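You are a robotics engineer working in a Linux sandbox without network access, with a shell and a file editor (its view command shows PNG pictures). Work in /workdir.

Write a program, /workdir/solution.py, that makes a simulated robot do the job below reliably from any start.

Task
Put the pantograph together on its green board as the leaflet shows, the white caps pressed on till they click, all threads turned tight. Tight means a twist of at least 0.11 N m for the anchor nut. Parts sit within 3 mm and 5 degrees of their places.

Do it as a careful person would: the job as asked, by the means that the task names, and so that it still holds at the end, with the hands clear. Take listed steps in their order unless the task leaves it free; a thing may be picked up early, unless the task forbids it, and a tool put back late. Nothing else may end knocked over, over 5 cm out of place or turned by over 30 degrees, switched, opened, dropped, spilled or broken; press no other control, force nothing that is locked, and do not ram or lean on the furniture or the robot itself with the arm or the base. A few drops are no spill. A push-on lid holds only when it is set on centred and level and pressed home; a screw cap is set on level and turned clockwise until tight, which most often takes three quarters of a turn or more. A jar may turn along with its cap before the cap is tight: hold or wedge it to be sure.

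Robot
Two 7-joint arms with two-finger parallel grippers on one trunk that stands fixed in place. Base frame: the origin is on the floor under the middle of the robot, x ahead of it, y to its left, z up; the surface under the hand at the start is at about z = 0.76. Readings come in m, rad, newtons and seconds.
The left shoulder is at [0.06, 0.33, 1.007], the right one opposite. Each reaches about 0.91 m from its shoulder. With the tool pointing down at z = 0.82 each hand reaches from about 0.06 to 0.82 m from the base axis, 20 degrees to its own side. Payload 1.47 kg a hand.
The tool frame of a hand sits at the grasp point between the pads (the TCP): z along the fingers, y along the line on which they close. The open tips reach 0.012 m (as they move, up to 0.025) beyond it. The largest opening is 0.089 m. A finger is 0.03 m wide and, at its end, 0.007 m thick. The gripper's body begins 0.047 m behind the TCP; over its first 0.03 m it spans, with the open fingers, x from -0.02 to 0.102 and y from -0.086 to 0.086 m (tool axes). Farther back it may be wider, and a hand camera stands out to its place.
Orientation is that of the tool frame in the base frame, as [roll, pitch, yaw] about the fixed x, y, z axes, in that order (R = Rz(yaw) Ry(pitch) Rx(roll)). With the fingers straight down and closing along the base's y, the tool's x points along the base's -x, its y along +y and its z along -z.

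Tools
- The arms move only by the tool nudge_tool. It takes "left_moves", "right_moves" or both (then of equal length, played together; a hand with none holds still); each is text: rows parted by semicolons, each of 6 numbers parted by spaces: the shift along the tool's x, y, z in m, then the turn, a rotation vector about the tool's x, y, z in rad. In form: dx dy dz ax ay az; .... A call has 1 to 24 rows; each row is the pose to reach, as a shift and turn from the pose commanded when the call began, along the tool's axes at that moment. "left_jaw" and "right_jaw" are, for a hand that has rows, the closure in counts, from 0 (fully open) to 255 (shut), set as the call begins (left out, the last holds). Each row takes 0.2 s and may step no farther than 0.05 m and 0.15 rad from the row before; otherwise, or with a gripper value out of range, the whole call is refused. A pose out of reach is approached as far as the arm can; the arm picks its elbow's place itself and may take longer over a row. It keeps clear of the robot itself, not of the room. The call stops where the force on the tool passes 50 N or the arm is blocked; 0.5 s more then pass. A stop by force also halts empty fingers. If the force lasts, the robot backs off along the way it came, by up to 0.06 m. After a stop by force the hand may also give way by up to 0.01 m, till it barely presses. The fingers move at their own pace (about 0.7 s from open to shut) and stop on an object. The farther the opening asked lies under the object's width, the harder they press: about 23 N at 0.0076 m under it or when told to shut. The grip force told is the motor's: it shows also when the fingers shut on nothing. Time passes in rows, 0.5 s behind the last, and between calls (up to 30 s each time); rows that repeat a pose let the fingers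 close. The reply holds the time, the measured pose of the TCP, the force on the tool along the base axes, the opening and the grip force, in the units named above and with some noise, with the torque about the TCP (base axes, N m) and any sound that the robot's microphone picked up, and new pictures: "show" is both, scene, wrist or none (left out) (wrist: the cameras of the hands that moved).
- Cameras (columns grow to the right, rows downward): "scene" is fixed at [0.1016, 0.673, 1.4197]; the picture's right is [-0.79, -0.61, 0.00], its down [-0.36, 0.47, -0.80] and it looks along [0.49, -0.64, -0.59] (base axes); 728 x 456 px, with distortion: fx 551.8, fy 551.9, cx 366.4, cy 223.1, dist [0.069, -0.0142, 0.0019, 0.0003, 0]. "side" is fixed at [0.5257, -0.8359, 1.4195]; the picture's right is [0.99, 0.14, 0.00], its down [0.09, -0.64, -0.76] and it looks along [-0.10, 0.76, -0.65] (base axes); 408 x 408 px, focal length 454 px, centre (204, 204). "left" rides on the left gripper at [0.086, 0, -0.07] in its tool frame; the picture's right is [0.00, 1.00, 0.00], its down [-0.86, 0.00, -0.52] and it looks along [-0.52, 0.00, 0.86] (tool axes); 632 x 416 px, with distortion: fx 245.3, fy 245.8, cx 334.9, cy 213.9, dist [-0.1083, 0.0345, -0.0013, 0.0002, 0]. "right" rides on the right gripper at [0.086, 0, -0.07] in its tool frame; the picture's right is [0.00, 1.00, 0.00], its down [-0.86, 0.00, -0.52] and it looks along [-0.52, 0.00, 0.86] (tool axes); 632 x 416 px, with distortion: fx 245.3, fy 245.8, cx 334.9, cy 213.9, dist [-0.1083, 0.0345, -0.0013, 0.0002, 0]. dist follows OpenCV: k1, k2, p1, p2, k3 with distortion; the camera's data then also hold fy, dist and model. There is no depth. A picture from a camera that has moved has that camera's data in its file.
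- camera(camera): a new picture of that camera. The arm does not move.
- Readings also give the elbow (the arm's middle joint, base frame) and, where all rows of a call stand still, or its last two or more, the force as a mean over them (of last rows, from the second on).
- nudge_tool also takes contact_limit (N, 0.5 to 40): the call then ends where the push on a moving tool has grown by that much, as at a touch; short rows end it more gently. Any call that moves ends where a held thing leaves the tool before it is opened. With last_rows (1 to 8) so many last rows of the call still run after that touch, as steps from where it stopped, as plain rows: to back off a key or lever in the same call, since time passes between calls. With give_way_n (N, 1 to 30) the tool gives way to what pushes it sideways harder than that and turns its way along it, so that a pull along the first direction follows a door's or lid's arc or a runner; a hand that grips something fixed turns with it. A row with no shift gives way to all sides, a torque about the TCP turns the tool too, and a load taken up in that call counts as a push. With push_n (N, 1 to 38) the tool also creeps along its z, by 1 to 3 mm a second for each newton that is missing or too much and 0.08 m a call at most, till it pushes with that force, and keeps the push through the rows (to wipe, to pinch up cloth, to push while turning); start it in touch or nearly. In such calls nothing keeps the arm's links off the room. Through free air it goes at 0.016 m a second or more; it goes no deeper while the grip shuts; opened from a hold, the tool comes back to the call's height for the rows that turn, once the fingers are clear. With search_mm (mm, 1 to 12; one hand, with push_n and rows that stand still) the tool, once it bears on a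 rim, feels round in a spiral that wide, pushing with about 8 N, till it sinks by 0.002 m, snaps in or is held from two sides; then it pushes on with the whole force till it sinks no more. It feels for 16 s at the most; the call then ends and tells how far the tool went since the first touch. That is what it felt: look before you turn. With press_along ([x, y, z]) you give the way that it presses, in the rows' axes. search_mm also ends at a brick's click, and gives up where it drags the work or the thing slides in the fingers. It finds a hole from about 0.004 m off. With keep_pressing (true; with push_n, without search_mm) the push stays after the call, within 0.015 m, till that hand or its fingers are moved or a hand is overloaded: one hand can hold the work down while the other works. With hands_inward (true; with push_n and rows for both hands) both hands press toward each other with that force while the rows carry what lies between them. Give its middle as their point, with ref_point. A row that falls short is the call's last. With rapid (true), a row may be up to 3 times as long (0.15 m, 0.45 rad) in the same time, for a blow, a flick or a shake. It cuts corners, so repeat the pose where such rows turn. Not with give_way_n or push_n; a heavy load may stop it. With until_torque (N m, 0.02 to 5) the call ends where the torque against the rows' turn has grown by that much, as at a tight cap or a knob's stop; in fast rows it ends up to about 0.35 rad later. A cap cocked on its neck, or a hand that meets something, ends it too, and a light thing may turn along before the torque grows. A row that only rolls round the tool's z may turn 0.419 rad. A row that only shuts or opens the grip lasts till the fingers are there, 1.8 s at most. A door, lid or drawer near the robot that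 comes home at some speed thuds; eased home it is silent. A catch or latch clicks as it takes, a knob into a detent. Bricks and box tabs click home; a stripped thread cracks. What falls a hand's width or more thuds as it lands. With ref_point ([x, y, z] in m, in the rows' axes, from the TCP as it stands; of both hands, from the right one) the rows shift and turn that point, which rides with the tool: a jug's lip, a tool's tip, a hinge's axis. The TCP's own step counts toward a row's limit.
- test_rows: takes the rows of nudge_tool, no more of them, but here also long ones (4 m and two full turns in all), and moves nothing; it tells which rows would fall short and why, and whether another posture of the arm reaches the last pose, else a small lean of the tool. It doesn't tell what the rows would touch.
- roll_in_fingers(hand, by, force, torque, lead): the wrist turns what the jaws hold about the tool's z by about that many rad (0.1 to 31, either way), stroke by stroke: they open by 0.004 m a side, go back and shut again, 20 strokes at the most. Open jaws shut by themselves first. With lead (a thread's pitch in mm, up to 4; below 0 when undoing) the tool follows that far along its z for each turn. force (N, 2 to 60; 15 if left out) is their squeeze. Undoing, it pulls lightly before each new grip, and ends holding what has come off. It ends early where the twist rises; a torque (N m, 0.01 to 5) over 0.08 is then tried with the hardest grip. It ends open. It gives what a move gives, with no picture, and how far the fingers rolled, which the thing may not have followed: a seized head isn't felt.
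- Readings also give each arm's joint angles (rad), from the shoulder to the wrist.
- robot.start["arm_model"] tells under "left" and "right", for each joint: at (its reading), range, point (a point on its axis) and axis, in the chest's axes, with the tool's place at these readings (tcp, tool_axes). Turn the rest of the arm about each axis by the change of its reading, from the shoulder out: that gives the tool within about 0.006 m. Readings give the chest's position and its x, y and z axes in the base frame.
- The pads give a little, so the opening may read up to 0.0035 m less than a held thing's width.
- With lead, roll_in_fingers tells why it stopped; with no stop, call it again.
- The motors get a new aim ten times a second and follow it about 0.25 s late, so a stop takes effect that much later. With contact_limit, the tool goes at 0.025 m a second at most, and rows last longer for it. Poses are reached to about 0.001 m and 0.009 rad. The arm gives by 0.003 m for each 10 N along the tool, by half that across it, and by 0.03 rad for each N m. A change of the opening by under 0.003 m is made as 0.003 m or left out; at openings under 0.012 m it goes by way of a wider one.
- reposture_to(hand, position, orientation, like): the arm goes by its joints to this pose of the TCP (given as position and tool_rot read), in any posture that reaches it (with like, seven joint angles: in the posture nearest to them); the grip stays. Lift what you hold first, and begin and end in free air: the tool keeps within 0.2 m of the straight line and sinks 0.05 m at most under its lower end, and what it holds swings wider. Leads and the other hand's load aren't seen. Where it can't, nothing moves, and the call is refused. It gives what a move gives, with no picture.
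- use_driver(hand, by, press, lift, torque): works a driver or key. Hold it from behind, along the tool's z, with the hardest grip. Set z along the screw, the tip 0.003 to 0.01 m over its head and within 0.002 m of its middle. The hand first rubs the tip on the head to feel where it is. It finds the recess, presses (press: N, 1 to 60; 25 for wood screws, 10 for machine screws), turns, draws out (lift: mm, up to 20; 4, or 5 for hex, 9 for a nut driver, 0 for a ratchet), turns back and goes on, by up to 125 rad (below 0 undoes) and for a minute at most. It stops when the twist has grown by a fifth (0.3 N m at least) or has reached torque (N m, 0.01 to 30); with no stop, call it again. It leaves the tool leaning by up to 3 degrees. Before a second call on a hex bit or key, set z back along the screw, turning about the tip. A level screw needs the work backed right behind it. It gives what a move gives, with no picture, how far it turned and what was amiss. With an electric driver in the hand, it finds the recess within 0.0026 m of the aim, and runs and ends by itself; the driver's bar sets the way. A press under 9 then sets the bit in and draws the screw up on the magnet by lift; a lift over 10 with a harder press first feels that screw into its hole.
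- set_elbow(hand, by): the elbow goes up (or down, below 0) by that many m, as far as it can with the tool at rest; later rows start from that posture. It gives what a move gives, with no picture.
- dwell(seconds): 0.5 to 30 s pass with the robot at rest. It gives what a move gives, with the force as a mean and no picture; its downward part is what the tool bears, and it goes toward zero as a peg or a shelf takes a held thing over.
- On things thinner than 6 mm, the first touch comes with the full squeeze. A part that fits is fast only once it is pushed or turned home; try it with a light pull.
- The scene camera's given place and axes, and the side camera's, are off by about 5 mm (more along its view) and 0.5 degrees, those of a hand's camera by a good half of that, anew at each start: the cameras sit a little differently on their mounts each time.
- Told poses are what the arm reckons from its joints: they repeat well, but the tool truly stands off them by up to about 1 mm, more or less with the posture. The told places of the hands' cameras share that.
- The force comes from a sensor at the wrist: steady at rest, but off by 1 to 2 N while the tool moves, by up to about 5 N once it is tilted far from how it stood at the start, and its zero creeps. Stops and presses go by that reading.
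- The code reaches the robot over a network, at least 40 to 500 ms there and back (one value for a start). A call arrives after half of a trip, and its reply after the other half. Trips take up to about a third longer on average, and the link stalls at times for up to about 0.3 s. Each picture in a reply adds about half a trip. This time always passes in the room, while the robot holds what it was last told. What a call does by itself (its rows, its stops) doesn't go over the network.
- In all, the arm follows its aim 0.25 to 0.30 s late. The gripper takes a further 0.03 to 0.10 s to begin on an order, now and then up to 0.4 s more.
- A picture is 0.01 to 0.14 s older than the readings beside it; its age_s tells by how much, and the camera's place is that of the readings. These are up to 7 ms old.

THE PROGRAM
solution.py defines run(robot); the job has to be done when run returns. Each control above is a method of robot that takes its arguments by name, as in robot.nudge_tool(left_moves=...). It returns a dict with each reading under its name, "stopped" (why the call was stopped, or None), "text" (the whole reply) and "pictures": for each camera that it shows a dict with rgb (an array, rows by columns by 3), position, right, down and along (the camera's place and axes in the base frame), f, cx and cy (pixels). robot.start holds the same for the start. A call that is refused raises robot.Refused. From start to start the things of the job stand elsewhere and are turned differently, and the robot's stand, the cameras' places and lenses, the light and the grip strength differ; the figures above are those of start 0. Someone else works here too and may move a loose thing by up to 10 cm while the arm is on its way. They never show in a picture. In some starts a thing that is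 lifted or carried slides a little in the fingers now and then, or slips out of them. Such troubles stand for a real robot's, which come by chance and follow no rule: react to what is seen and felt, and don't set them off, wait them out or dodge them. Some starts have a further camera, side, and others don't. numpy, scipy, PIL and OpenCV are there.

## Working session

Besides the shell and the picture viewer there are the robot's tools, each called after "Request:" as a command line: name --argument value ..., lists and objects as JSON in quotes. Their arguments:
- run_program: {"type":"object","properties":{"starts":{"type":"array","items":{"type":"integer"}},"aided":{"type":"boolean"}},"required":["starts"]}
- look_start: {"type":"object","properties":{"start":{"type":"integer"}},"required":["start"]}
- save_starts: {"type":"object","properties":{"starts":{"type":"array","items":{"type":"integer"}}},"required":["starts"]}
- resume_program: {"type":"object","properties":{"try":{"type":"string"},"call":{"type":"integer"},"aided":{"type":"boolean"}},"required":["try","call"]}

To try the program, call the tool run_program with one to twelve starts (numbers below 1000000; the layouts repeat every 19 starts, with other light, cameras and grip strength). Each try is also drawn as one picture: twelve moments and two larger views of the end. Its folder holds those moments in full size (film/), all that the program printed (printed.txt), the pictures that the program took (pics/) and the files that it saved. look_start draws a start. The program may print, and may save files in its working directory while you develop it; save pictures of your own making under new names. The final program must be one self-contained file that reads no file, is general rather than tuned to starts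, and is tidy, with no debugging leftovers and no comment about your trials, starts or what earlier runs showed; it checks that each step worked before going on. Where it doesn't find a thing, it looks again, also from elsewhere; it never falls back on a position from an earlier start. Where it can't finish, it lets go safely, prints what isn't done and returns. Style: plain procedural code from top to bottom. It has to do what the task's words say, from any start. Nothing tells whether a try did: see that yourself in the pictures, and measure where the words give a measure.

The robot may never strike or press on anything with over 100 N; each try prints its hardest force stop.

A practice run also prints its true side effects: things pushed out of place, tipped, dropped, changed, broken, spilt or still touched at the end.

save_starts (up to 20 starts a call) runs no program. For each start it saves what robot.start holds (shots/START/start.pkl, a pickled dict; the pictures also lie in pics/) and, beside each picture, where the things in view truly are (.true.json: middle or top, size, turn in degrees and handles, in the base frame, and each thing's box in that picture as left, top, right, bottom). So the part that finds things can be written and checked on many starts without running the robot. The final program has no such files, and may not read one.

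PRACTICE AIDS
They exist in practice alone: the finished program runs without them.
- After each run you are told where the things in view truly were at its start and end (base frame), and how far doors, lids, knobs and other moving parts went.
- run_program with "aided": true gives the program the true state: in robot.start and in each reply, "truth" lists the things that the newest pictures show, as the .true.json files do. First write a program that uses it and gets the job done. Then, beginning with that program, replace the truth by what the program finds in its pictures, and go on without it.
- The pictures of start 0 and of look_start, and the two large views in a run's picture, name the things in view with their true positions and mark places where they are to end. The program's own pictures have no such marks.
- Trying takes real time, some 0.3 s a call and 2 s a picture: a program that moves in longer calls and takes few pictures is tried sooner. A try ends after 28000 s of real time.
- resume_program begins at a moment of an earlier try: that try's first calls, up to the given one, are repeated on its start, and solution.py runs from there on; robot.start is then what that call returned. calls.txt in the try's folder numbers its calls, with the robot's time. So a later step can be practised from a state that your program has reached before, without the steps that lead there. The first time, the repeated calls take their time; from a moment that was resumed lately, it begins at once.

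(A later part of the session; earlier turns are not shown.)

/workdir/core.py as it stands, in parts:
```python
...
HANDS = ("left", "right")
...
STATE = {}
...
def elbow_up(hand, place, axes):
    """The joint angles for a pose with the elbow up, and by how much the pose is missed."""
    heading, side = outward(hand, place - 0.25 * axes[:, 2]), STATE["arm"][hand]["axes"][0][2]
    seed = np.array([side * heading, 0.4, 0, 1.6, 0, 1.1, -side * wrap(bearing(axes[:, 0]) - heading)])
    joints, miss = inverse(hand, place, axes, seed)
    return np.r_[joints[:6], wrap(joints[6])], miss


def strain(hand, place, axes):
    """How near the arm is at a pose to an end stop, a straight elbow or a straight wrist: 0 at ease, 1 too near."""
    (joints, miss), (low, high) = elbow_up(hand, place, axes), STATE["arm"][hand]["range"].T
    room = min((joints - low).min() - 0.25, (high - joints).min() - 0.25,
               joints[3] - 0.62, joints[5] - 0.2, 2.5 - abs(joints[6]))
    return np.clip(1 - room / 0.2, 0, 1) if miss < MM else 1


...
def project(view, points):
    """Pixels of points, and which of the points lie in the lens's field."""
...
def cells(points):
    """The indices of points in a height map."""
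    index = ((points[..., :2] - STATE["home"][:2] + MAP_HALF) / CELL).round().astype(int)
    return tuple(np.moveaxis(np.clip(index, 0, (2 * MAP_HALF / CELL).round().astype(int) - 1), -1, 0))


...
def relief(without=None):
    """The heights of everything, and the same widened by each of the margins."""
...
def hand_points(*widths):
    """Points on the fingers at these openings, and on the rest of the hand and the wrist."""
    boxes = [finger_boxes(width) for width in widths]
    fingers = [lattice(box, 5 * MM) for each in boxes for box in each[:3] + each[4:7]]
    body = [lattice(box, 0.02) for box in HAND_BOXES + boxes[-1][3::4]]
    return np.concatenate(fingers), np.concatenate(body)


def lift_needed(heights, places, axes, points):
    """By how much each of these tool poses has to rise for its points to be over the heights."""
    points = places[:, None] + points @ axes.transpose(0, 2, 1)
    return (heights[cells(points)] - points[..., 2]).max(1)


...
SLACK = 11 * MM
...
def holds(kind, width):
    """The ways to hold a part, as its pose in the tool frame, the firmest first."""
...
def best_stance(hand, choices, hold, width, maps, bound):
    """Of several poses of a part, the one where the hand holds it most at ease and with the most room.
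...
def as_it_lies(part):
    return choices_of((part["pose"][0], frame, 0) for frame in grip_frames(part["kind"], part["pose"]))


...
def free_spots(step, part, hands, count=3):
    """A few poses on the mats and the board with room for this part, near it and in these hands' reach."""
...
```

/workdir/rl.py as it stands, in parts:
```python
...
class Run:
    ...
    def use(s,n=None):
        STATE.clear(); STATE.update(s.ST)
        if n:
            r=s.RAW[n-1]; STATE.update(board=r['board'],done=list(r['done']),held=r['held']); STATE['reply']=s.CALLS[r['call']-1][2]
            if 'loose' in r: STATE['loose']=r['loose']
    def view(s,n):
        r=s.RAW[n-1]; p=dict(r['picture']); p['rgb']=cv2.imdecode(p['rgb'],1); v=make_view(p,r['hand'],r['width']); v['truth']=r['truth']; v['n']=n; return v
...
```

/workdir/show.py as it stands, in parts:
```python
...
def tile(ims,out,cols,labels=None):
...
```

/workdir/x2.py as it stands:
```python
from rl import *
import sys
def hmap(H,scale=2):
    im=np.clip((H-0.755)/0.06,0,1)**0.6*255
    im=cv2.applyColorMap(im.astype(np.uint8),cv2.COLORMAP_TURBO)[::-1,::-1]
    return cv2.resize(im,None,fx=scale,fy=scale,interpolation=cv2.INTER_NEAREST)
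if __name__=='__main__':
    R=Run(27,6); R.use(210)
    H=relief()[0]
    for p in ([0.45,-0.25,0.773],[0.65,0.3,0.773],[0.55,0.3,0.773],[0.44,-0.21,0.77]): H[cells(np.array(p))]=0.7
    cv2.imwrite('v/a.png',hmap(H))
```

Request:
run_program --starts '[0,1,3,5]' --aided true

```text
start 0: the program ran to its end; ended at 617 s after 146 calls; force stops 0; side effects: none; picture: runs/028_start0/film.png
truly, at the start (base frame, m): setting board middle [0.588, -0.025, 0.778], turned -91.0 degrees; pivot foot middle [0.654, -0.432, 0.778], turned 52.0 degrees; pivot foot middle [0.555, -0.394, 0.782], turned -88.0 degrees; pivot foot middle [0.563, -0.325, 0.782], turned 91.0 degrees; tracer foot middle [0.695, -0.282, 0.782], turned 74.0 degrees; long arm middle [0.579, 0.363, 0.776], turned -2.0 degrees; long arm middle [0.577, 0.313, 0.776], turned -2.0 degrees; short arm middle [0.576, 0.263, 0.776], turned -2.0 degrees; short arm middle [0.575, 0.213, 0.776], turned -2.0 degrees; lead holder middle [0.624, -0.274, 0.773], turned 8.0 degrees; ring weight middle [0.596, -0.377, 0.771], turned 175.0 degrees; pivot cap middle [0.592, -0.213, 0.77], turned 93.0 degrees; pivot cap middle [0.448, -0.304, 0.772], turned 22.0 degrees; pivot cap middle [0.535, -0.261, 0.772], turned 90.0 degrees; pivot cap middle [0.484, -0.347, 0.772], turned 88.0 degrees; anchor nut middle [0.54, -0.209, 0.77], turned -1.0 degrees
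truly, at the end (base frame, m): setting board middle [0.588, -0.025, 0.778], turned -91.0 degrees; pivot foot middle [0.654, -0.432, 0.778], turned 52.0 degrees; pivot foot middle [0.671, -0.027, 0.783], turned 71.0 degrees; pivot foot middle [0.592, 0.04, 0.783], turned 119.0 degrees; tracer foot middle [0.695, -0.282, 0.782], turned 74.0 degrees; long arm middle [0.579, 0.363, 0.776], turned -2.0 degrees; long arm middle [0.577, 0.313, 0.776], turned -2.0 degrees; short arm middle [0.576, 0.263, 0.776], turned -2.0 degrees; short arm middle [0.575, 0.213, 0.776], turned -2.0 degrees; lead holder middle [0.616, -0.275, 0.773], turned 8.0 degrees; ring weight middle [0.596, -0.377, 0.771], turned 175.0 degrees; pivot cap middle [0.592, -0.213, 0.77], turned 93.0 degrees; pivot cap middle [0.448, -0.304, 0.772], turned 22.0 degrees; pivot cap middle [0.535, -0.261, 0.772], turned 90.0 degrees; pivot cap middle [0.484, -0.347, 0.772], turned 88.0 degrees; anchor nut middle [0.54, -0.209, 0.77], turned -1.0 degrees
1] [-0.1 -0.0 -0.2] #48 c72
   in hand [-0.5 0.0 -0.5] [0.0 34.5 -0.1] 0.40 #48 c72
   touch [0.1 -0.2 2.4] [-0.2 0.0 0.1] #48 c73
   eased -2.60 [-0.2 0.0 3.3] #48 c74
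   board 0.94 0.08 [-0.2 -0.2 -0.4] [-1.1 1.7 0.5] #51 c80
check foot top [[-0.7 -0.1 -0.1] [-0.7 -0.1 -0.1]] 4.10 0.59 0.86 #51 c80
inspect foot 0.86 [0.653 -0.429 0.771] 22.88 [0.12 0.12 0.12] #54 c84
foot right: there is no way to take the foot as it lies
inspect foot 0.90 [0.654 -0.429 0.771] 22.62 [0.12 0.12 0.12] #57 c88
foot right: there is no way to take the foot as it lies
inspect foot 0.93 [0.654 -0.429 0.771] 22.23 [0.12 0.12 0.12] #60 c92
foot right: there is no way to take the foot as it lies
inspect foot 0.92 [0.654 -0.429 0.77] 22.45 [0.12 0.12 0.12] #63 c96
foot right: there is no way to take the foot as it lies
inspect foot 0.91 [0.654 -0.429 0.771] 21.57 [0.12 0.12 0.12] #66 c100
foot right: there is no way to take the foot as it lies
inspect foot 0.92 [0.654 -0.429 0.771] 22.63 [0.12 0.12 0.12] #69 c104
foot right: there is no way to take the foot as it lies
inspect foot 0.92 [0.654 -0.429 0.771] 22.04 [0.12 0.12 0.12] #72 c108
foot right: there is no way to take the foot as it lies
inspect foot 0.91 [0.654 -0.429 0.771] 22.21 [0.12 0.12 0.12] #75 c112
foot right: there is no way to take the foot as it lies
inspect foot 0.93 [0.654 -0.429 0.771] 22.59 [0.12 0.12 0.12] #78 c116
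foot right: there is no way to take the foot as it lies
inspect foot 0.93 [0.654 -0.429 0.771] 22.01 [0.12 0.12 0.12] #81 c120
foot right: there is no way to take the foot as it lies
inspect foot 0.87 [0.653 -0.429 0.77] 22.91 [0.12 0.12 0.12] #84 c124
foot right: there is no way to take the foot as it lies
inspect foot 0.90 [0.654 -0.429 0.771] 21.93 [0.12 0.12 0.12] #87 c128
foot right: there is no way to take the foot as it lies
inspect foot 0.93 [0.654 -0.429 0.771] 22.50 [0.12 0.12 0.12] #90 c132
foot right: there is no way to take the foot as it lies
inspect foot 0.90 [0.654 -0.429 0.771] 22.26 [0.12 0.12 0.12] #93 c136
foot right: there is no way to take the foot as it lies
inspect foot 0.89 [0.654 -0.429 0.771] 22.65 [0.12 0.12 0.12] #96 c140
foot right: there is no way to take the foot as it lies
inspect foot 0.91 [0.654 -0.429 0.771] 21.83 [0.12 0.12 0.12] #99 c144
foot right: there is no way to take the foot as it lies
Not done: foot right, foot tracer, arm 1, arm 2, arm 3, arm 4, cap left, cap top, cap right, cap tracer, nut, holder, ring.
cpu 71 wall 373 sim 616.5 pictures 99 calls 146

start 1: the program crashed; ended at 1583 s after 446 calls; force stops 0; side effects: none; picture: runs/028_start1/film.png
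truly, at the start (base frame, m): setting board middle [0.581, -0.076, 0.778], turned -90.0 degrees; pivot foot middle [0.636, -0.338, 0.782], turned 151.0 degrees; pivot foot middle [0.459, -0.443, 0.782], turned -30.0 degrees; pivot foot middle [0.542, -0.439, 0.782], turned 18.0 degrees; tracer foot middle [0.68, -0.412, 0.782], turned 171.0 degrees; long arm middle [0.569, 0.308, 0.776], turned 3.0 degrees; long arm middle [0.572, 0.258, 0.776], turned 3.0 degrees; short arm middle [0.574, 0.208, 0.776], turned 3.0 degrees; short arm middle [0.576, 0.158, 0.776], turned 3.0 degrees; lead holder middle [0.433, -0.317, 0.771], turned -82.0 degrees; ring weight middle [0.584, -0.293, 0.771], turned -168.0 degrees; pivot cap middle [0.511, -0.328, 0.772], turned 162.0 degrees; pivot cap middle [0.581, -0.482, 0.766], turned -101.0 degrees; pivot cap middle [0.705, -0.31, 0.772], turned -30.0 degrees; pivot cap middle [0.458, -0.264, 0.77], turned -145.0 degrees; anchor nut middle [0.58, -0.401, 0.772], turned 179.0 degrees
truly, at the end (base frame, m): setting board middle [0.582, -0.076, 0.778], turned -90.0 degrees; pivot foot middle [0.665, -0.076, 0.783], turned -45.0 degrees; pivot foot middle [0.585, -0.011, 0.783], turned -73.0 degrees; pivot foot middle [0.585, -0.14, 0.783], turned 45.0 degrees; tracer foot middle [0.505, -0.076, 0.783], turned -144.0 degrees; long arm middle [0.585, -0.14, 0.789], turned 39.0 degrees; long arm middle [0.585, -0.01, 0.783], turned -39.0 degrees; short arm middle [0.545, -0.108, 0.783], turned -39.0 degrees; short arm middle [0.545, -0.043, 0.788], turned 39.0 degrees; lead holder middle [0.505, -0.205, 0.81], turned -6.0 degrees; ring weight middle [0.584, -0.293, 0.771], turned -168.0 degrees; pivot cap middle [0.505, -0.076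, 0.798], turned 133.0 degrees; pivot cap middle [0.585, -0.14, 0.798], turned -7.0 degrees; pivot cap middle [0.585, -0.011, 0.798], turned -6.0 degrees; pivot cap middle [0.665, -0.076, 0.798], turned 8.0 degrees; anchor nut middle [0.505, 0.054, 0.792], turned -129.0 degrees
1.07 110]] #201 c377
   board 0.70 0.05 [0.2 1.6 0.3] [-0.9 0.5 4.8] #204 c381
check holder [[0.1 -0.7 4.3] [0.1 -0.7 4.3]] 0.46 0.23 0.29 #204 c381
  ends holder [8.63 15.47] #207 c385
  ends holder [-10.16] #207 c385
inspect holder 0.93 [0.433 -0.317 0.771] 70.61 [0.13 0.13 0.13] #207 c385
PLAN holder right 2.31 [9.5 0.0 20.4] 40.00 75.00 6.47 1370.40 #207 c385
hover holder [-0.2 0.3 0.1] 0.61 #208 c386
gripped holder [-2.0 0.0 1.6] 0.37 14.00 27.0 #209 c388
   board 0.74 0.07 [-0.3 0.2 0.2] [-3.5 1.7 -4.9] #210 c390
   in hand [-0.0 0.0 -0.0] [-0.1 10.4 0.3] 0.34 #210 c390
   board 0.75 0.05 [0.1 -0.1 0.1] [-0.7 0.4 -0.7] #211 c391
   in hand [0.0 0.0 0.0] [-0.2 13.6 0.3] 0.54 #211 c391
   touch [0.3 0.2 11.1] [-0.4 -0.5 0.6] #211 c392
   eased -1.75 [-0.3 0.5 0.9] #211 c393
   board 0.81 0.05 [0.3 0.2 -0.2] [4.2 -2.8 2.5] #214 c399
check holder [[-0.0 0.3 5.0] [-0.0 0.3 5.0]] 0.17 0.48 0.88 #214 c399
survey board 0.81 [0.581 -0.076 0.772] #227 c416
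  blobs grey 16 0 [1.03 0.66 0.55 0.54 0.53] #227 c416
  blobs red 1 0 [0.42] #227 c416
  blobs yellow 4 4 [0.81 0.64 0.62 0.61 0.44] #227 c416
  found [[ring [0.584 -0.293 0.772] 1.03 1]] #227 c416
survey board 0.85 [0.581 -0.075 0.773] #240 c430
  blobs grey 18 0 [1.03 0.84 0.57 0.56 0.54] #240 c430
  blobs red 1 0 [0.41] #240 c430
  blobs yellow 2 2 [0.60 0.46] #240 c430
  found [[ring [0.584 -0.292 0.772] 1.03 1]] #240 c430
holder: no holder is in sight
survey board 0.80 [0.581 -0.077 0.772] #252 c446
  blobs grey 15 0 [1.12 0.80 0.60 0.53 0.52] #252 c446
  blobs red 0 0 [] #252 c446
  blobs yellow 5 5 [0.87 0.72 0.68 0.67 0.63] #252 c446
  found [[ring [0.584 -0.292 0.772] 1.12 1]] #252 c446
cpu 102 wall 1238 sim 1582.5 pictures 252 calls 446
Traceback (most recent call last):
  File "solution.py", line 1885, in run
    _run(Proxy(robot))
    ~~~~^^^^^^^^^^^^^^
  File "solution.py", line 1841, in run
    if not carry_out(step):
           ~~~~~~~~~^^^^^^
  File "solution.py", line 1812, in carry_out
    part = next_part(step)
  File "solution.py", line 1782, in next_part
    survey()
    ~~~~~~^^
  File "solution.py", line 1897, in survey
    if len(SETBACKS)>5: raise SystemError('too many surveys')
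                        ^^^^^^^^^^^^^^^^^^^^^^^^^^^^^^^^^^^^^
SystemError: too many surveys

start 3: the program crashed; ended at 1928 s after 496 calls; force stops 0; side effects: none; picture: runs/028_start3/film.png
truly, at the start (base frame, m): setting board middle [0.58, -0.08, 0.778], turned -90.0 degrees; pivot foot middle [0.597, -0.483, 0.776], turned 166.0 degrees; pivot foot middle [0.519, -0.484, 0.776], turned -126.0 degrees; pivot foot middle [0.429, -0.352, 0.779], turned -94.0 degrees; tracer foot middle [0.567, -0.328, 0.782], turned 115.0 degrees; long arm middle [0.57, 0.301, 0.776], turned 4.0 degrees; long arm middle [0.574, 0.251, 0.776], turned 4.0 degrees; short arm middle [0.578, 0.202, 0.776], turned 4.0 degrees; short arm middle [0.582, 0.152, 0.776], turned 4.0 degrees; lead holder middle [0.584, -0.376, 0.773], turned 63.0 degrees; ring weight middle [0.678, -0.437, 0.771], turned 112.0 degrees; pivot cap middle [0.652, -0.312, 0.772], turned 112.0 degrees; pivot cap middle [0.441, -0.438, 0.772], turned -138.0 degrees; pivot cap middle [0.459, -0.29, 0.772], turned 120.0 degrees; pivot cap middle [0.533, -0.403, 0.772], turned -13.0 degrees; anchor nut middle [0.529, -0.263, 0.769], turned -119.0 degrees
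truly, at the end (base frame, m): setting board middle [0.581, -0.081, 0.778], turned -90.0 degrees; pivot foot middle [0.664, -0.08, 0.783], turned 88.0 degrees; pivot foot middle [0.584, -0.015, 0.783], turned -77.0 degrees; pivot foot middle [0.584, -0.145, 0.783], turned -56.0 degrees; tracer foot middle [0.504, -0.081, 0.783], turned 145.0 degrees; long arm middle [0.584, -0.145, 0.788], turned 39.0 degrees; long arm middle [0.583, -0.015, 0.783], turned -39.0 degrees; short arm middle [0.544, -0.048, 0.788], turned 39.0 degrees; short arm middle [0.544, -0.113, 0.783], turned -39.0 degrees; lead holder middle [0.504, -0.21, 0.798], turned 78.0 degrees; ring weight middle [0.505, -0.21, 0.813], turned 143.0 degrees; pivot cap middle [0.584, -0.015, 0.798], turned 144.0 degrees; pivot cap middle [0.664, -0.08, 0.798], turned -16.0 degrees; pivot cap middle [0.584, -0.145, 0.798], turned 141.0 degrees; pivot cap middle [0.504, -0.081, 0.798], turned 58.0 degrees; anchor nut middle [0.503, 0.049, 0.792], turned -39.0 degrees
.2 -0.1] [-0.3 0.8 -1.2] #207 c402
   in hand [-0.2 0.0 -0.2] [0.4 -21.3 -0.4] 0.67 #207 c402
   board 0.86 0.06 [0.2 0.1 0.0] [-0.4 -0.1 -0.6] #208 c403
   in hand [-0.2 0.0 -0.2] [0.2 -10.8 -0.2] 0.62 #208 c403
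   touch [0.0 0.1 -1.0] [0.5 -0.7 1.0] #208 c404
   board 0.84 0.04 [-0.5 0.3 -0.0] [1.6 -1.1 2.8] #211 c409
check ring [[0.7 0.1 -0.8] [0.7 0.1 -0.8]] 1.51 0.60 0.36 #211 c409
survey board 0.76 [0.581 -0.081 0.772] #224 c423
  blobs grey 16 16 [0.84 0.82 0.81 0.80 0.79] #224 c423
  blobs red 1 0 [0.43] #224 c423
  blobs yellow 10 0 [0.54 0.53 0.48 0.48] #224 c423
  found [[ring [0.735 -0.119 0.774] 0.84 123]] #224 c423
inspect ring 0.60 False False [0.15 0.17 0.17] #227 c428
ring: a ring is not where it was seen
survey board 0.77 [0.581 -0.081 0.772] #240 c446
  blobs grey 19 8 [0.95 0.90 0.80 0.70 0.68] #240 c446
  blobs red 1 0 [0.38] #240 c446
  blobs yellow 7 0 [0.56 0.49 0.49 0.45] #240 c446
  found [[ring [0.73 -0.061 0.781] 0.95 119]] #240 c446
inspect ring 0.67 False False [0.15 0.17 0.17] #243 c451
ring: a ring is not where it was seen
survey board 0.79 [0.581 -0.081 0.772] #256 c468
  blobs grey 18 18 [0.90 0.90 0.89 0.89 0.71] #256 c468
  blobs red 1 0 [0.35] #256 c468
  blobs yellow 3 0 [0.62 0.52 0.49] #256 c468
  found [[ring [0.729 -0.096 0.784] 0.89 63]] #256 c468
inspect ring 0.67 False False [0.15 0.15 0.15] #259 c475
ring: a ring is not where it was seen
survey board 0.75 [0.581 -0.081 0.772] #272 c490
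  blobs grey 16 16 [0.90 0.86 0.86 0.84 0.84] #272 c490
  blobs red 1 0 [0.39] #272 c490
  blobs yellow 11 0 [0.72 0.50 0.49 0.48] #272 c490
  found [[ring [0.721 -0.07 0.794] 0.86 56]] #272 c490
inspect ring 0.56 False False [0.13 0.15 0.15] #275 c495
ring: a ring is not where it was seen
cpu 167 wall 1423 sim 1927.7 pictures 275 calls 496
Traceback (most recent call last):
  File "solution.py", line 1885, in run
    _run(Proxy(robot))
    ~~~~^^^^^^^^^^^^^^
  File "solution.py", line 1841, in run
    if not carry_out(step):
           ~~~~~~~~~^^^^^^
  File "solution.py", line 1800, in carry_out
    survey()
    ~~~~~~^^
  File "solution.py", line 1897, in survey
    if len(SETBACKS)>5: raise SystemError('too many surveys')
                        ^^^^^^^^^^^^^^^^^^^^^^^^^^^^^^^^^^^^^
SystemError: too many surveys

start 5: the program ran to its end; ended at 616 s after 147 calls; force stops 0; side effects: none; picture: runs/028_start5/film.png
truly, at the start (base frame, m): setting board middle [0.676, -0.02, 0.778], turned -91.0 degrees; pivot foot middle [0.683, -0.245, 0.782], turned 121.0 degrees; pivot foot middle [0.694, -0.394, 0.782], turned -47.0 degrees; pivot foot middle [0.835, -0.292, 0.771], turned -90.0 degrees; tracer foot middle [0.552, -0.416, 0.782], turned 57.0 degrees; long arm middle [0.665, 0.35, 0.776], turned 5.0 degrees; long arm middle [0.669, 0.3, 0.776], turned 5.0 degrees; short arm middle [0.673, 0.25, 0.776], turned 5.0 degrees; short arm middle [0.677, 0.201, 0.776], turned 5.0 degrees; lead holder middle [0.77, -0.343, 0.773], turned -105.0 degrees; ring weight middle [0.673, -0.335, 0.771], turned -14.0 degrees; pivot cap middle [0.82, -0.21, 0.766], turned -119.0 degrees; pivot cap middle [0.619, -0.352, 0.772], turned 97.0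 degrees; pivot cap middle [0.787, -0.39, 0.772], turned -147.0 degrees; pivot cap middle [0.558, -0.359, 0.772], turned -102.0 degrees; anchor nut middle [0.581, -0.287, 0.772], turned -175.0 degrees
truly, at the end (base frame, m): setting board middle [0.676, -0.02, 0.778], turned -91.0 degrees; pivot foot middle [0.759, -0.02, 0.783], turned 93.0 degrees; pivot foot middle [0.68, 0.045, 0.783], turned -6.0 degrees; pivot foot middle [0.835, -0.292, 0.771], turned -90.0 degrees; tracer foot middle [0.552, -0.416, 0.782], turned 57.0 degrees; long arm middle [0.665, 0.35, 0.776], turned 5.0 degrees; long arm middle [0.669, 0.3, 0.776], turned 5.0 degrees; short arm middle [0.673, 0.25, 0.776], turned 5.0 degrees; short arm middle [0.677, 0.201, 0.776], turned 5.0 degrees; lead holder middle [0.772, -0.336, 0.773], turned -105.0 degrees; ring weight middle [0.673, -0.335, 0.771], turned -14.0 degrees; pivot cap middle [0.82, -0.21, 0.766], turned -119.0 degrees; pivot cap middle [0.619, -0.352, 0.772], turned 97.0 degrees; pivot cap middle [0.787, -0.39, 0.772], turned -147.0 degrees; pivot cap middle [0.558, -0.359, 0.772], turned -102.0 degrees; anchor nut middle [0.581, -0.287, 0.772], turned -175.0 degrees
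.0 -0.1] [-0.6 0.0 -0.0] #50 c74
   in hand [-0.2 0.0 -0.2] [0.0 -17.5 0.1] 0.36 #50 c74
   touch [0.3 0.3 2.8] [-0.1 0.3 0.1] #50 c75
   eased -2.93 [-0.4 0.5 3.0] #50 c76
   board 0.92 0.08 [0.5 0.1 -0.1] [0.7 1.3 0.9] #53 c81
check foot top [[-0.8 -0.3 0.2] [-0.8 -0.3 0.2]] 4.45 0.60 0.82 #53 c81
inspect foot 0.78 [0.827 -0.292 0.771] 83.48 [0.15 0.15 0.15] #56 c85
foot right: there is no way to take the foot as it lies
inspect foot 0.80 [0.825 -0.292 0.771] 97.09 [0.15 0.15 0.15] #59 c89
foot right: there is no way to take the foot as it lies
inspect foot 0.83 [0.826 -0.292 0.771] 95.86 [0.15 0.15 0.15] #62 c93
foot right: there is no way to take the foot as it lies
inspect foot 0.80 [0.825 -0.292 0.771] 97.72 [0.15 0.15 0.15] #65 c97
foot right: there is no way to take the foot as it lies
inspect foot 0.82 [0.825 -0.292 0.771] 97.72 [0.15 0.15 0.15] #68 c101
foot right: there is no way to take the foot as it lies
inspect foot 0.81 [0.825 -0.292 0.771] 98.07 [0.15 0.15 0.15] #71 c105
foot right: there is no way to take the foot as it lies
inspect foot 0.78 [0.826 -0.292 0.771] 97.11 [0.15 0.15 0.15] #74 c109
foot right: there is no way to take the foot as it lies
inspect foot 0.80 [0.825 -0.292 0.771] 96.31 [0.15 0.15 0.15] #77 c113
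foot right: there is no way to take the foot as it lies
inspect foot 0.82 [0.827 -0.291 0.77] 82.47 [0.15 0.15 0.15] #80 c117
foot right: there is no way to take the foot as it lies
inspect foot 0.79 [0.826 -0.291 0.771] 96.43 [0.15 0.15 0.15] #83 c121
foot right: there is no way to take the foot as it lies
inspect foot 0.79 [0.826 -0.292 0.771] 94.85 [0.15 0.15 0.15] #86 c125
foot right: there is no way to take the foot as it lies
inspect foot 0.80 [0.826 -0.292 0.77] 93.74 [0.15 0.15 0.15] #89 c129
foot right: there is no way to take the foot as it lies
inspect foot 0.82 [0.826 -0.292 0.771] 94.13 [0.15 0.15 0.15] #92 c133
foot right: there is no way to take the foot as it lies
inspect foot 0.79 [0.826 -0.292 0.77] 94.49 [0.15 0.15 0.15] #95 c137
foot right: there is no way to take the foot as it lies
inspect foot 0.80 [0.826 -0.292 0.771] 95.03 [0.15 0.15 0.15] #98 c141
foot right: there is no way to take the foot as it lies
inspect foot 0.79 [0.826 -0.292 0.771] 94.12 [0.15 0.15 0.15] #101 c145
foot right: there is no way to take the foot as it lies
Not done: foot right, foot tracer, arm 1, arm 2, arm 3, arm 4, cap left, cap top, cap right, cap tracer, nut, holder, ring.
cpu 68 wall 369 sim 616.1 pictures 101 calls 147
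```

```bash
cd /workdir; cat pr.sh; grep -v "^   board\|^   in hand\|blobs\|^   level\|^  arm\|^hover\|^gripped" runs/028_start1/printed.txt | cut -c1-200 | sed -n '1,200p' | awk 'NR>3' | head -120
```

```text
sed 's/np.float64//g; s/ T \[[^]]*\]//; s/stopped in row/row/; s/([a-z]* hand): the force on the tool changed by as much as was asked; the//' runs/$(printf %03d $1)_*/printed.txt | grep -v "${2:-^gripped}" | cut -c1-${3:-250} | sed ':a;N;$!ba;s/\n   at/ at/g'; tail -1 runs/$(printf %03d $1)_*/calls.txt
  found [[long [0.572 0.257 0.778] 1.51 0] [short [0.574 0.207 0.778] 1.49 1] [short [0.576 0.157 0.777] 1.47 0] [long [0.569 0.307 0.777] 1.47 0] [tracer [0.68 -0.411 0.774] 1.20 1] [cap [0.705 -0.30
inspect foot 0.93 [0.459 -0.443 0.773] 1.80 [0.13 0.13 0.15] #32 c44
PLAN foot left right 0.82 [-9.5 0.0 23.9] 0.00 30.00 0.00 165.90 #32 c44
   touch [-0.6 0.3 3.8] [-0.1 -0.2 -0.1] #36 c52
   eased -2.57 [-1.6 -1.2 4.1] #36 c53
check foot left [[-0.5 -0.4 -0.6] [-0.5 -0.4 -0.6]] 2.59 0.56 0.74 #39 c58
inspect foot 0.88 [0.636 -0.338 0.773] 0.91 [0.13 0.13 0.13] #42 c61
PLAN foot top right 1.29 [0.0 0.0 23.9] 0.00 165.00 0.00 220.60 #42 c61
   touch [-0.2 0.3 -0.4] [-0.2 0.3 0.7] #46 c69
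check foot top [[-0.1 -0.2 -0.4] [-0.1 -0.2 -0.4]] 2.09 0.58 0.88 #49 c75
inspect foot 0.95 [0.542 -0.438 0.773] 1.31 [0.13 0.13 0.13] #52 c79
PLAN foot right right 0.65 [0.0 0.0 23.9] 0.00 15.00 0.00 283.90 #52 c79
   touch [0.0 -0.2 3.6] [-0.7 0.1 -0.3] #56 c86
   eased -2.81 [-1.4 -1.2 4.4] #56 c87
check foot right [[-1.0 -0.7 -1.0] [-1.0 -0.7 -1.0]] 1.84 0.62 0.68 #59 c92
inspect tracer 1.13 [0.68 -0.411 0.772] 0.53 [0.13 0.13 0.13] #62 c96
PLAN foot tracer right 0.65 [0.0 0.0 23.9] 0.00 30.00 0.00 342.10 #62 c96
   touch [0.0 0.1 3.2] [0.1 -0.4 0.3] #66 c104
   eased -2.57 [-0.9 -0.6 1.8] #66 c105
check foot tracer [[-0.3 -0.9 -0.8] [-0.3 -0.9 -0.8]] 1.58 0.71 0.90 #69 c110
inspect long 0.85 [0.572 0.257 0.777] 0.44 [0.17 0.17 0.17] #72 c114
PLAN arm 1 left 0.23 [-29.9 0.0 24.6] -5.01 -38.86 0.00 401.80 #72 c114
   touch [-0.3 0.0 0.7] [-0.4 -0.5 1.5] #76 c121
check arm 1 [[0.2 -0.1 0.2] [0.1 -0.2 0.4]] 0.52 0.72 0.82 #79 c126
inspect short 0.87 [0.574 0.207 0.777] 0.06 [0.17 0.17 0.17] #82 c130
PLAN arm 2 left 0.20 [0.0 0.0 19.5] -9.98 -39.10 0.00 453.10 #82 c130
   touch [0.2 -0.2 0.9] [-0.3 0.0 0.5] #86 c137
check arm 2 [[0.2 -0.2 0.8] [0.2 -0.2 0.8]] 0.77 0.80 0.85 #89 c142
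inspect long 0.87 [0.57 0.307 0.777] 0.24 [0.17 0.17 0.17] #92 c146
PLAN arm 3 left 0.42 [29.9 0.0 24.6] 5.10 39.10 0.00 504.40 #92 c146
   touch [-0.1 0.2 0.8] [0.4 -0.1 0.6] #96 c154
check arm 3 [[-0.1 -0.4 0.8] [0.1 -0.6 0.5]] 1.17 0.83 0.81 #99 c160
inspect short 0.87 [0.576 0.157 0.777] 1.16 [0.17 0.17 0.17] #102 c163
PLAN arm 4 left 0.13 [0.0 0.0 19.5] -9.93 39.16 0.00 558.40 #102 c163
   touch [0.4 -0.1 12.6] [0.2 -0.1 1.0] #106 c170
   eased 10.31 [-0.4 0.2 3.3] #106 c171
   touch [1.0 0.8 12.1] [-0.1 0.3 0.9] #107 c174
   eased 9.78 [0.1 0.2 4.7] #107 c175
   touch [0.1 0.4 11.5] [0.0 0.2 1.0] #108 c178
   eased 9.38 [-0.1 -0.1 3.3] #108 c179
   touch [-0.4 -0.6 10.3] [0.1 0.0 0.2] #109 c182
   eased -4.12 [-2.7 0.1 5.1] #109 c183
check arm 4 [[-0.1 0.5 -0.7] [-0.0 0.4 -0.0]] 1.28 0.76 0.86 #112 c189
  ends cap [0.00 -16.56] #115 c193
inspect cap 1.21 [0.705 -0.31 0.772] 0.35 [0.13 0.13 0.13] #115 c193
PLAN cap left right 0.28 [0.0 0.0 19.5] 0.00 30.00 0.00 639.70 #115 c193
   touch [-0.5 0.2 0.9] [-1.0 0.1 0.5] #119 c200
   pressed 20 [1.9 0.9 -0.9] 0 #119 c201
check cap left [[-0.4 -0.0 1.2] [-0.4 -0.0 1.2]] 1.31 0.79 0.91 #122 c206
   pressed 26 [1.5 1.0 -0.6] 1 #122 c209
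check cap left [[-0.1 -0.1 0.1] [-0.1 -0.1 0.1]] 1.46 0.79 0.91 #125 c213
  ends cap [0.00 -19.20] #128 c217
inspect cap 1.23 [0.458 -0.264 0.771] 31.43 [0.15 0.15 0.13] #128 c217
SET DOWN cap top right 0.77 [-5.0 0.0 20.5] -10.10 [0.552 -0.344 0.775] 14.90 0.04 #128 c217
  ends cap [0.00 -19.20] #133 c230
inspect cap 1.18 [0.555 -0.344 0.773] 0.28 [0.13 0.15 0.13] #133 c230
PLAN cap top right 0.29 [0.0 0.0 19.5] 0.00 60.00 0.00 763.90 #133 c230
   touch [0.1 0.2 1.6] [0.0 -0.4 0.3] #137 c237
   pressed 20 [0.5 0.7 -2.3] 1 #137 c238
check cap top [[0.2 -0.7 -0.2] [0.2 -0.7 -0.2]] 1.40 0.77 0.91 #140 c243
  ends cap [0.00 -18.88] #143 c247
inspect cap 1.21 [0.581 -0.482 0.766] 0.40 [0.13 0.13 0.13] #143 c247
PLAN cap right right 0.81 [-9.5 0.0 19.5] 0.00 15.00 0.00 822.50 #143 c247
   touch [-0.2 0.1 6.6] [0.3 0.0 0.5] #147 c255
   eased 4.54 [-0.3 0.1 4.4] #147 c256
   touch [0.2 0.1 6.7] [-0.3 0.2 0.7] #148 c259
   eased 4.57 [-1.2 -0.2 4.0] #148 c260
   touch [0.2 0.1 6.6] [0.3 -0.3 1.2] #149 c263
   eased 4.53 [-0.5 -0.1 3.5] #149 c264
   touch [-0.1 0.2 0.4] [0.6 -0.5 1.2] #150 c267
   pressed 20 [2.3 0.6 -3.0] 1 #150 c268
check cap right [[0.1 -0.7 -0.2] [0.1 -0.7 -0.2]] 1.64 0.71 0.90 #153 c273
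  ends cap [0.00 -19.10] #156 c277
inspect cap 1.17 [0.511 -0.328 0.773] 0.70 [0.15 0.13 0.13] #156 c277
PLAN cap tracer right 0.31 [0.0 0.0 19.5] 0.00 30.00 0.00 904.40 #156 c277
   touch [-0.2 -0.4 1.1] [-0.5 -0.2 0.3] #160 c285
   pressed 20 [1.0 0.4 -3.2] 1 #160 c286
check cap tracer [[0.4 -0.4 0.3] [0.4 -0.4 0.3]] 1.59 0.75 0.90 #163 c291
  ends nut [2.38 -39.90] #166 c295
inspect nut 1.03 [0.58 -0.401 0.774] 0.36 [0.13 0.13 0.13] #166 c295
PLAN nut right 0.10 [0.0 0.0 19.4] 0.00 45.00 0.00 963.30 #166 c295
   touch [0.6 0.2 10.9] [-0.2 0.4 0.5] #170 c303
   eased 8.84 [-0.6 -0.3 4.7] #170 c304
   touch [-0.4 0.3 5.3] [0.3 0.5 0.1] #171 c307
   eased 3.34 [-0.4 0.0 4.6] #171 c308
   rolled None [fingers rolled: 12.008 strokes: 5] [503.9 53.9 817.5] 2.39 #171 c309
   rolled None [fingers rolled: 12.008 strokes: 5] [503.1 54.8 815.7] 1.88 #171 c310
   rolled None [fingers rolled: 12.008 strokes: 5] [503.4 54.0 814.3] 1.35 #171 c311
   rolled the twist at the wrist rose to the torque asked for [fingers rolled: 1.955 strokes: 4] [504.2 54.4 814.3] 0.31 #171 c312
   rolled the twist at the wrist rose to the torque asked for [fingers rolled: 0.017 strokes: 2] [504.1 54.5 814.3] 0.32 #171 c313
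check nut [[0.0 0.1 0.8] [0.0 0.1 0.8]] 3.59 0.64 0.84 #174 c317
  ends holder [8.23 15.02] #177 c320
  ends holder [-31.05] #177 c320
inspect holder 0.81 [0.432 -0.317 0.771] 67.15 [0.13 0.13 0.13] #177 c320
PLAN holder right 1.96 [9.5 0.0 22.9] 40.00 90.00 4.58 1192.90 #177 c320
   touch [-0.2 -0.1 13.0] [-0.1 0.0 0.6] #181 c327
   eased 6.34 [-0.9 -0.1 2.9] #181 c328
   touch [0.7 -0.6 13.6] [0.0 0.0 0.3] #182 c331
   eased 6.93 [0.5 -0.3 2.4] #182 c332
   touch [0.4 0.1 13.5] [-0.3 -0.6 0.3] #183 c335
   eased 6.80 [-0.5 -0.2 2.7] #183 c336
   touch [0.5 -0.6 13.6] [-0.2 0.2 1.2] #184 c339
   eased 7.04 [-0.6 0.3 2.9] #184 c340
   touch [0.6 0.0 13.5] [-0.1 -0.4 0.3] #185 c343
   eased 7.01 [-0.2 -0.4 2.6] #185 c344
   touch [0.0 0.1 13.5] [-0.1 0.0 0.4] #186 c347
   eased 6.92 [0.6 -0.1 2.9] #186 c348
   touch [-0.3 -0.7 8.1] [-0.1 -0.6 -0.2] #187 c351
   eased 1.46 [-0.1 -0.6 2.5] #187 c352
   touch [-0.4 0.4 13.1] [0.0 -0.8 0.7] #188 c355
   eased 6.27 [0.5 -1.0 2.5] #188 c356
holder: the holder would not go on
survey board 0.80 [0.581 -0.077 0.772] #201 c377
  found [[ring [0.584 -0.293 0.772] 1.11 0] [holder [0.433 -0.317 0.772] 1.07 110]] #201 c377
check holder [[0.1 -0.7 4.3] [0.1 -0.7 4.3]] 0.46 0.23 0.29 #204 c381
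  ends holder [8.63 15.47] #207 c385
  ends holder [-10.16] #207 c385
inspect holder 0.93 [0.433 -0.317 0.771] 70.61 [0.13 0.13 0.13] #207 c385
PLAN holder right 2.31 [9.5 0.0 20.4] 40.00 75.00 6.47 1370.40 #207 c385
   touch [0.3 0.2 11.1] [-0.4 -0.5 0.6] #211 c392
```

```bash
cd /workdir && cat > x.py <<'EOF'
from rl import *
import inspect as I, vw
print(I.getsource(vw.overlay)); print(I.getsource(vw.tile))
R=Run(28,1); ims=[]
def crop(v,p,r=60,s=4):
    px=project(v,np.array(p)[None])[0][0].round().astype(int); im=cv2.copyMakeBorder(pic(v,0.6),r,r,r,r,cv2.BORDER_CONSTANT)
    return cv2.resize(im[px[1]:px[1]+2*r,px[0]:px[0]+2*r],None,fx=s,fy=s,interpolation=cv2.INTER_CUBIC)[::-1,::-1].copy()
for n in (175,176,177):
    R.use(n); ims.append(crop(R.view(n),[0.433,-0.317,0.771],70,3))
for n in (181,212,213):
    R.use(n); ims.append(crop(R.view(n),[0.505,-0.205,0.81],70,3))
tile(ims,'v/a.png',3)
EOF
python3 x.py
```

```text
def overlay(v,kind,pose,half=22,res=0.2,centre=None):
    c=pose[0] if centre is None else centre; d=unit(c-v['place']); r=v['axes'][0]*-1; r=unit(r-d*(r@d)); dn=np.cross(d,r)
    g=np.arange(-half,half,res)*MM
    im=pic({'rgb':sample(v['rgb'],project(v,c+g[None,:,None]*r+g[:,None,None]*dn)[0],cv2.INTER_CUBIC)},0.6)
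    if kind is None: return im
    if kind in ARM_HOLES: P=placed(arm_contour(kind,(v['place']-pose[0])@pose[1]),*pose)[0]; vis=ol=np.ones(len(P),bool)
    else: P,T,O,vis,ol=part_contour(kind,pose[0],pose[1][:,2],v['place'])
    X=v['place']+(P-v['place'])*(length(c-v['place'])/((P-v['place'])@d))[:,None]-c
    for x,a,b in zip(X,vis,ol):
        if a: cv2.circle(im,(int(round((x@r/MM+half)/res)),int(round((x@dn/MM+half)/res))),0,(255,0,255) if b else (255,255,0),-1)
    return im

def tile(ims,out,cols,labels=None):
    h=max(i.shape[0] for i in ims); w=max(i.shape[1] for i in ims)
    rows=(len(ims)+cols-1)//cols
    S=np.zeros((rows*h,cols*w,3),np.uint8)
    for k,i in enumerate(ims):
        S[k//cols*h:k//cols*h+i.shape[0],k%cols*w:k%cols*w+i.shape[1]]=i
        if labels: cv2.putText(S,str(labels[k]),(k%cols*w+3,k//cols*h+12),0,0.42,(0,255,255),1)
    cv2.imwrite(out,S)
```

View /workdir/v/a.png

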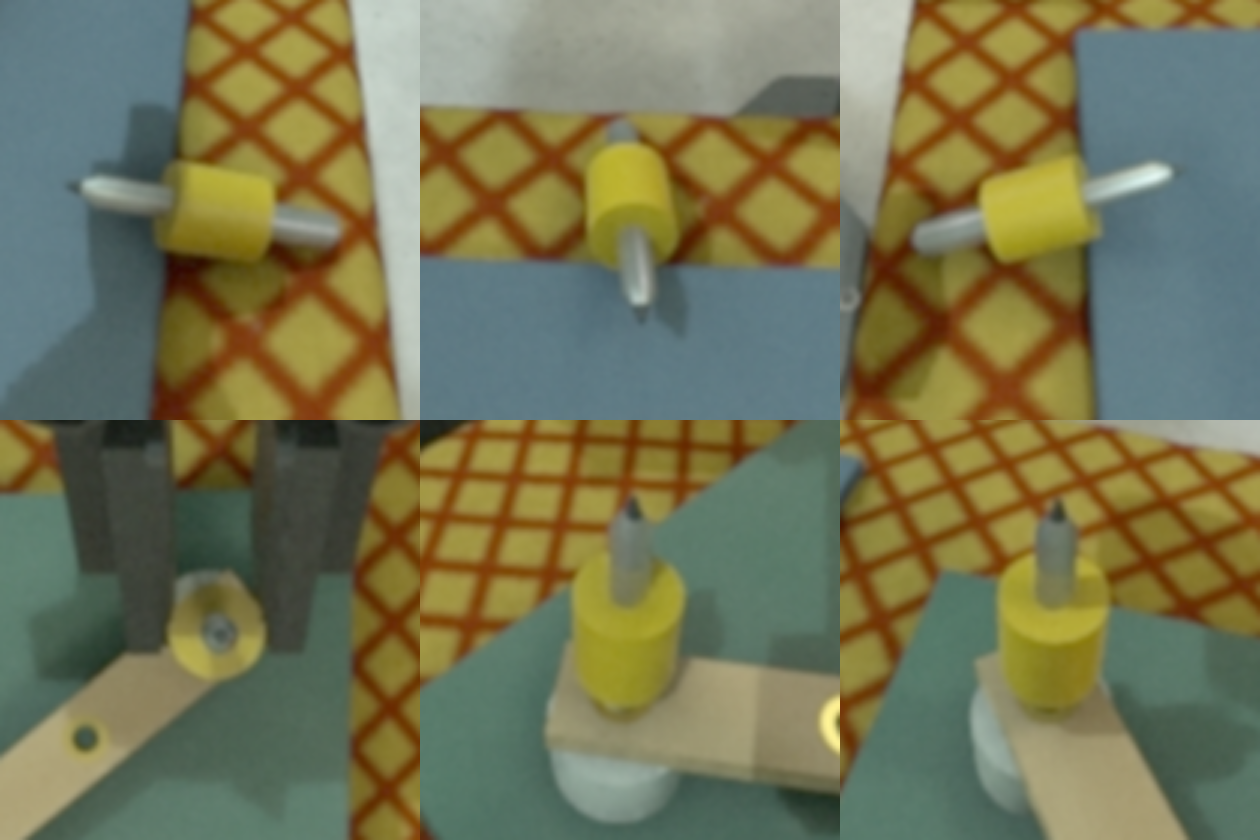

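```bash
cd /workdir && cat > x.py <<'EOF'
from rl import *
from x2 import hmap
import core,time
ims=[]
for s,n in ((0,54),(5,56)):
    R=Run(28,s); R.use(n+1); STATE['shunned']=[]
    part=[p for p in STATE['loose'] if p['kind']=='foot'][0]; print(part)
    H=relief()[0]; c=cells(part['pose'][0]); im=hmap(H[c[0]-70:c[0]+70,c[1]-70:c[1]+70],3); ims+= [im,pic(R.view(n-1),0.6)[::-1,::-1].copy()]
    for hand in HANDS:
        print(hand,[(round(a,2),b) for a,b,c in free_spots('foot right',part,{hand})])
    maps=relief(without=part); k=0
    for cost,hold in holds('foot',0.022):
        st=best_stance('right',as_it_lies(part),hold,0.022,maps,20)
        if st and k<6: k+=1; print(cost,hold[0]*1000,np.degrees(np.arcsin(hold[1][0,2])),st[0],np.degrees(np.arcsin(st[2][1][2,0])))
tile(ims,'v/a.png',2)
EOF
python3 x.py
```

```text
{'kind': 'foot', 'pose': (array([ 0.65, -0.43,  0.77]), array([[ 1.  ,  0.01,  0.05],
       [ 0.01,  0.92, -0.39],
       [-0.05,  0.39,  0.92]])), 'score': np.float64(-1.057245150409814)}
left [(np.float64(0.17), array([ 0.54, -0.11,  0.77])), (np.float64(0.18), array([ 0.54, -0.08,  0.77])), (np.float64(0.19), array([ 0.51, -0.08,  0.77]))]
right [(np.float64(0.02), array([ 0.66, -0.39,  0.77])), (np.float64(0.04), array([ 0.66, -0.36,  0.77])), (np.float64(0.05), array([ 0.66, -0.32,  0.77]))]
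{'kind': 'foot', 'pose': (array([ 0.83, -0.29,  0.77]), array([[ 0.12,  0.08,  0.99],
       [ 0.04,  1.  , -0.09],
       [-0.99,  0.05,  0.11]])), 'score': np.float64(-1.1725682553933794)}
left [(np.float64(0.19), array([0.63, 0.02, 0.77])), (np.float64(0.2), array([0.6 , 0.03, 0.77])), (np.float64(0.2), array([0.63, 0.05, 0.77]))]
right [(np.float64(0.06), array([ 0.7 , -0.29,  0.77])), (np.float64(0.06), array([ 0.7 , -0.26,  0.77])), (np.float64(0.07), array([ 0.7 , -0.37,  0.77]))]
0.0 [ 0.    0.   19.42] 85.0 1.0647871015770252 11.51796388743265
0.02499999999999998 [ 0.    0.   20.42] 79.99999999999999 0.5365973017632929 16.51796388743264
0.05 [-5.    0.   19.42] 79.99999999999999 0.27691968729167993 16.51796388743264
0.05 [-5.    0.   19.42] 75.0 0.16981815342383857 21.517963887432654
0.05 [-5.    0.   19.42] 70.00000000000001 0.35761618072830337 26.517963887432646
0.05 [-5.    0.   19.42] 65.00000000000001 0.7737463898616322 31.51796388743264
```

View /workdir/v/a.png

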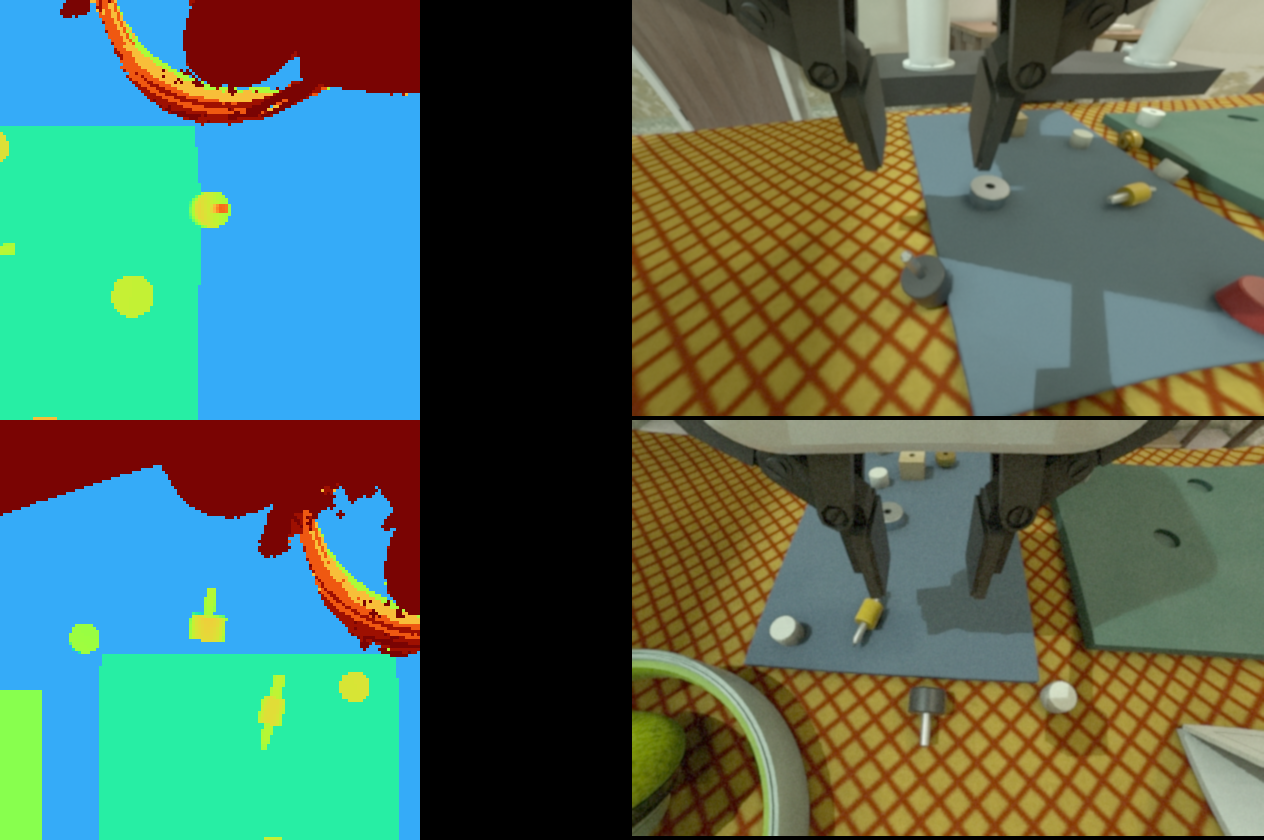

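```bash
cd /workdir && cat > x.py <<'EOF'
from rl import *
R=Run(28,0); R.use(55); STATE['shunned']=[]
part=[p for p in STATE['loose'] if p['kind']=='foot'][0]
maps=relief(without=part); hand='right'; width=0.022
for cost,hold in holds('foot',0.022):
    lean_h=np.degrees(np.arcsin(hold[1][0,2]))
    if not(cost<0.3 and hold[0][0]==0 and abs(abs(lean_h)-20)<1): continue
    origins,frames,costs,drop=as_it_lies(part)
    axes=frames@hold[1].T; places=origins-axes@hold[0]
    fingers, body = hand_points(width, width + SLACK)
    print(round(lean_h),hold[0]*1000,np.degrees(np.arccos(-axes[:,2,2])).round(),lift_needed(maps[1],places,axes,fingers)*1000,lift_needed(maps[3],places,axes,body)*1000,[strain(hand,p,a) for p,a in zip(places,axes)],[elbow_up(hand,p,a)[0] for p,a in zip(places,axes)][0])
EOF
python3 x.py
```

```text
-20 [ 0.    0.   19.42] [177. 137.] [55.05 50.79] [385.78 270.69] [1, 1] [-0.49  2.27  1.21  0.53 -1.58 -2.18 -1.64]
-20 [ 0.    0.   19.42] [43.  3.] [3.5  0.65] [32.86 10.19] [np.float64(0.0), np.float64(0.0)] [-0.52  1.03  0.18  1.12  0.48  1.44  0.88]
20 [ 0.    0.   19.42] [ 3. 43.] [0.65 3.5 ] [10.19 32.86] [np.float64(0.0), np.float64(0.0)] [-0.2   0.66  0.02  1.63  0.05  0.86  1.23]
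20 [ 0.    0.   19.42] [137. 177.] [50.79 55.05] [270.69 385.78] [1, 1] [ 0.37  1.89 -0.38  0.85  1.53 -1.97 -0.6 ]
-20 [ 0.    0.   20.42] [177. 137.] [56.05 51.52] [386.78 271.42] [1, 1] [-0.47  2.27  1.22  0.52 -1.58 -2.18 -1.63]
-20 [ 0.    0.   20.42] [43.  3.] [ 2.77 -0.35] [32.13  9.19] [np.float64(0.0), np.float64(0.0)] [-0.52  1.03  0.18  1.11  0.48  1.44  0.88]
20 [ 0.    0.   20.42] [ 3. 43.] [-0.35  2.77] [ 9.19 32.13] [np.float64(0.0), np.float64(0.0)] [-0.2   0.66  0.02  1.63  0.05  0.87  1.23]
20 [ 0.    0.   20.42] [137. 177.] [51.52 56.05] [271.42 386.78] [1, 1] [ 0.37  1.89 -0.38  0.86  1.53 -1.97 -0.6 ]
```

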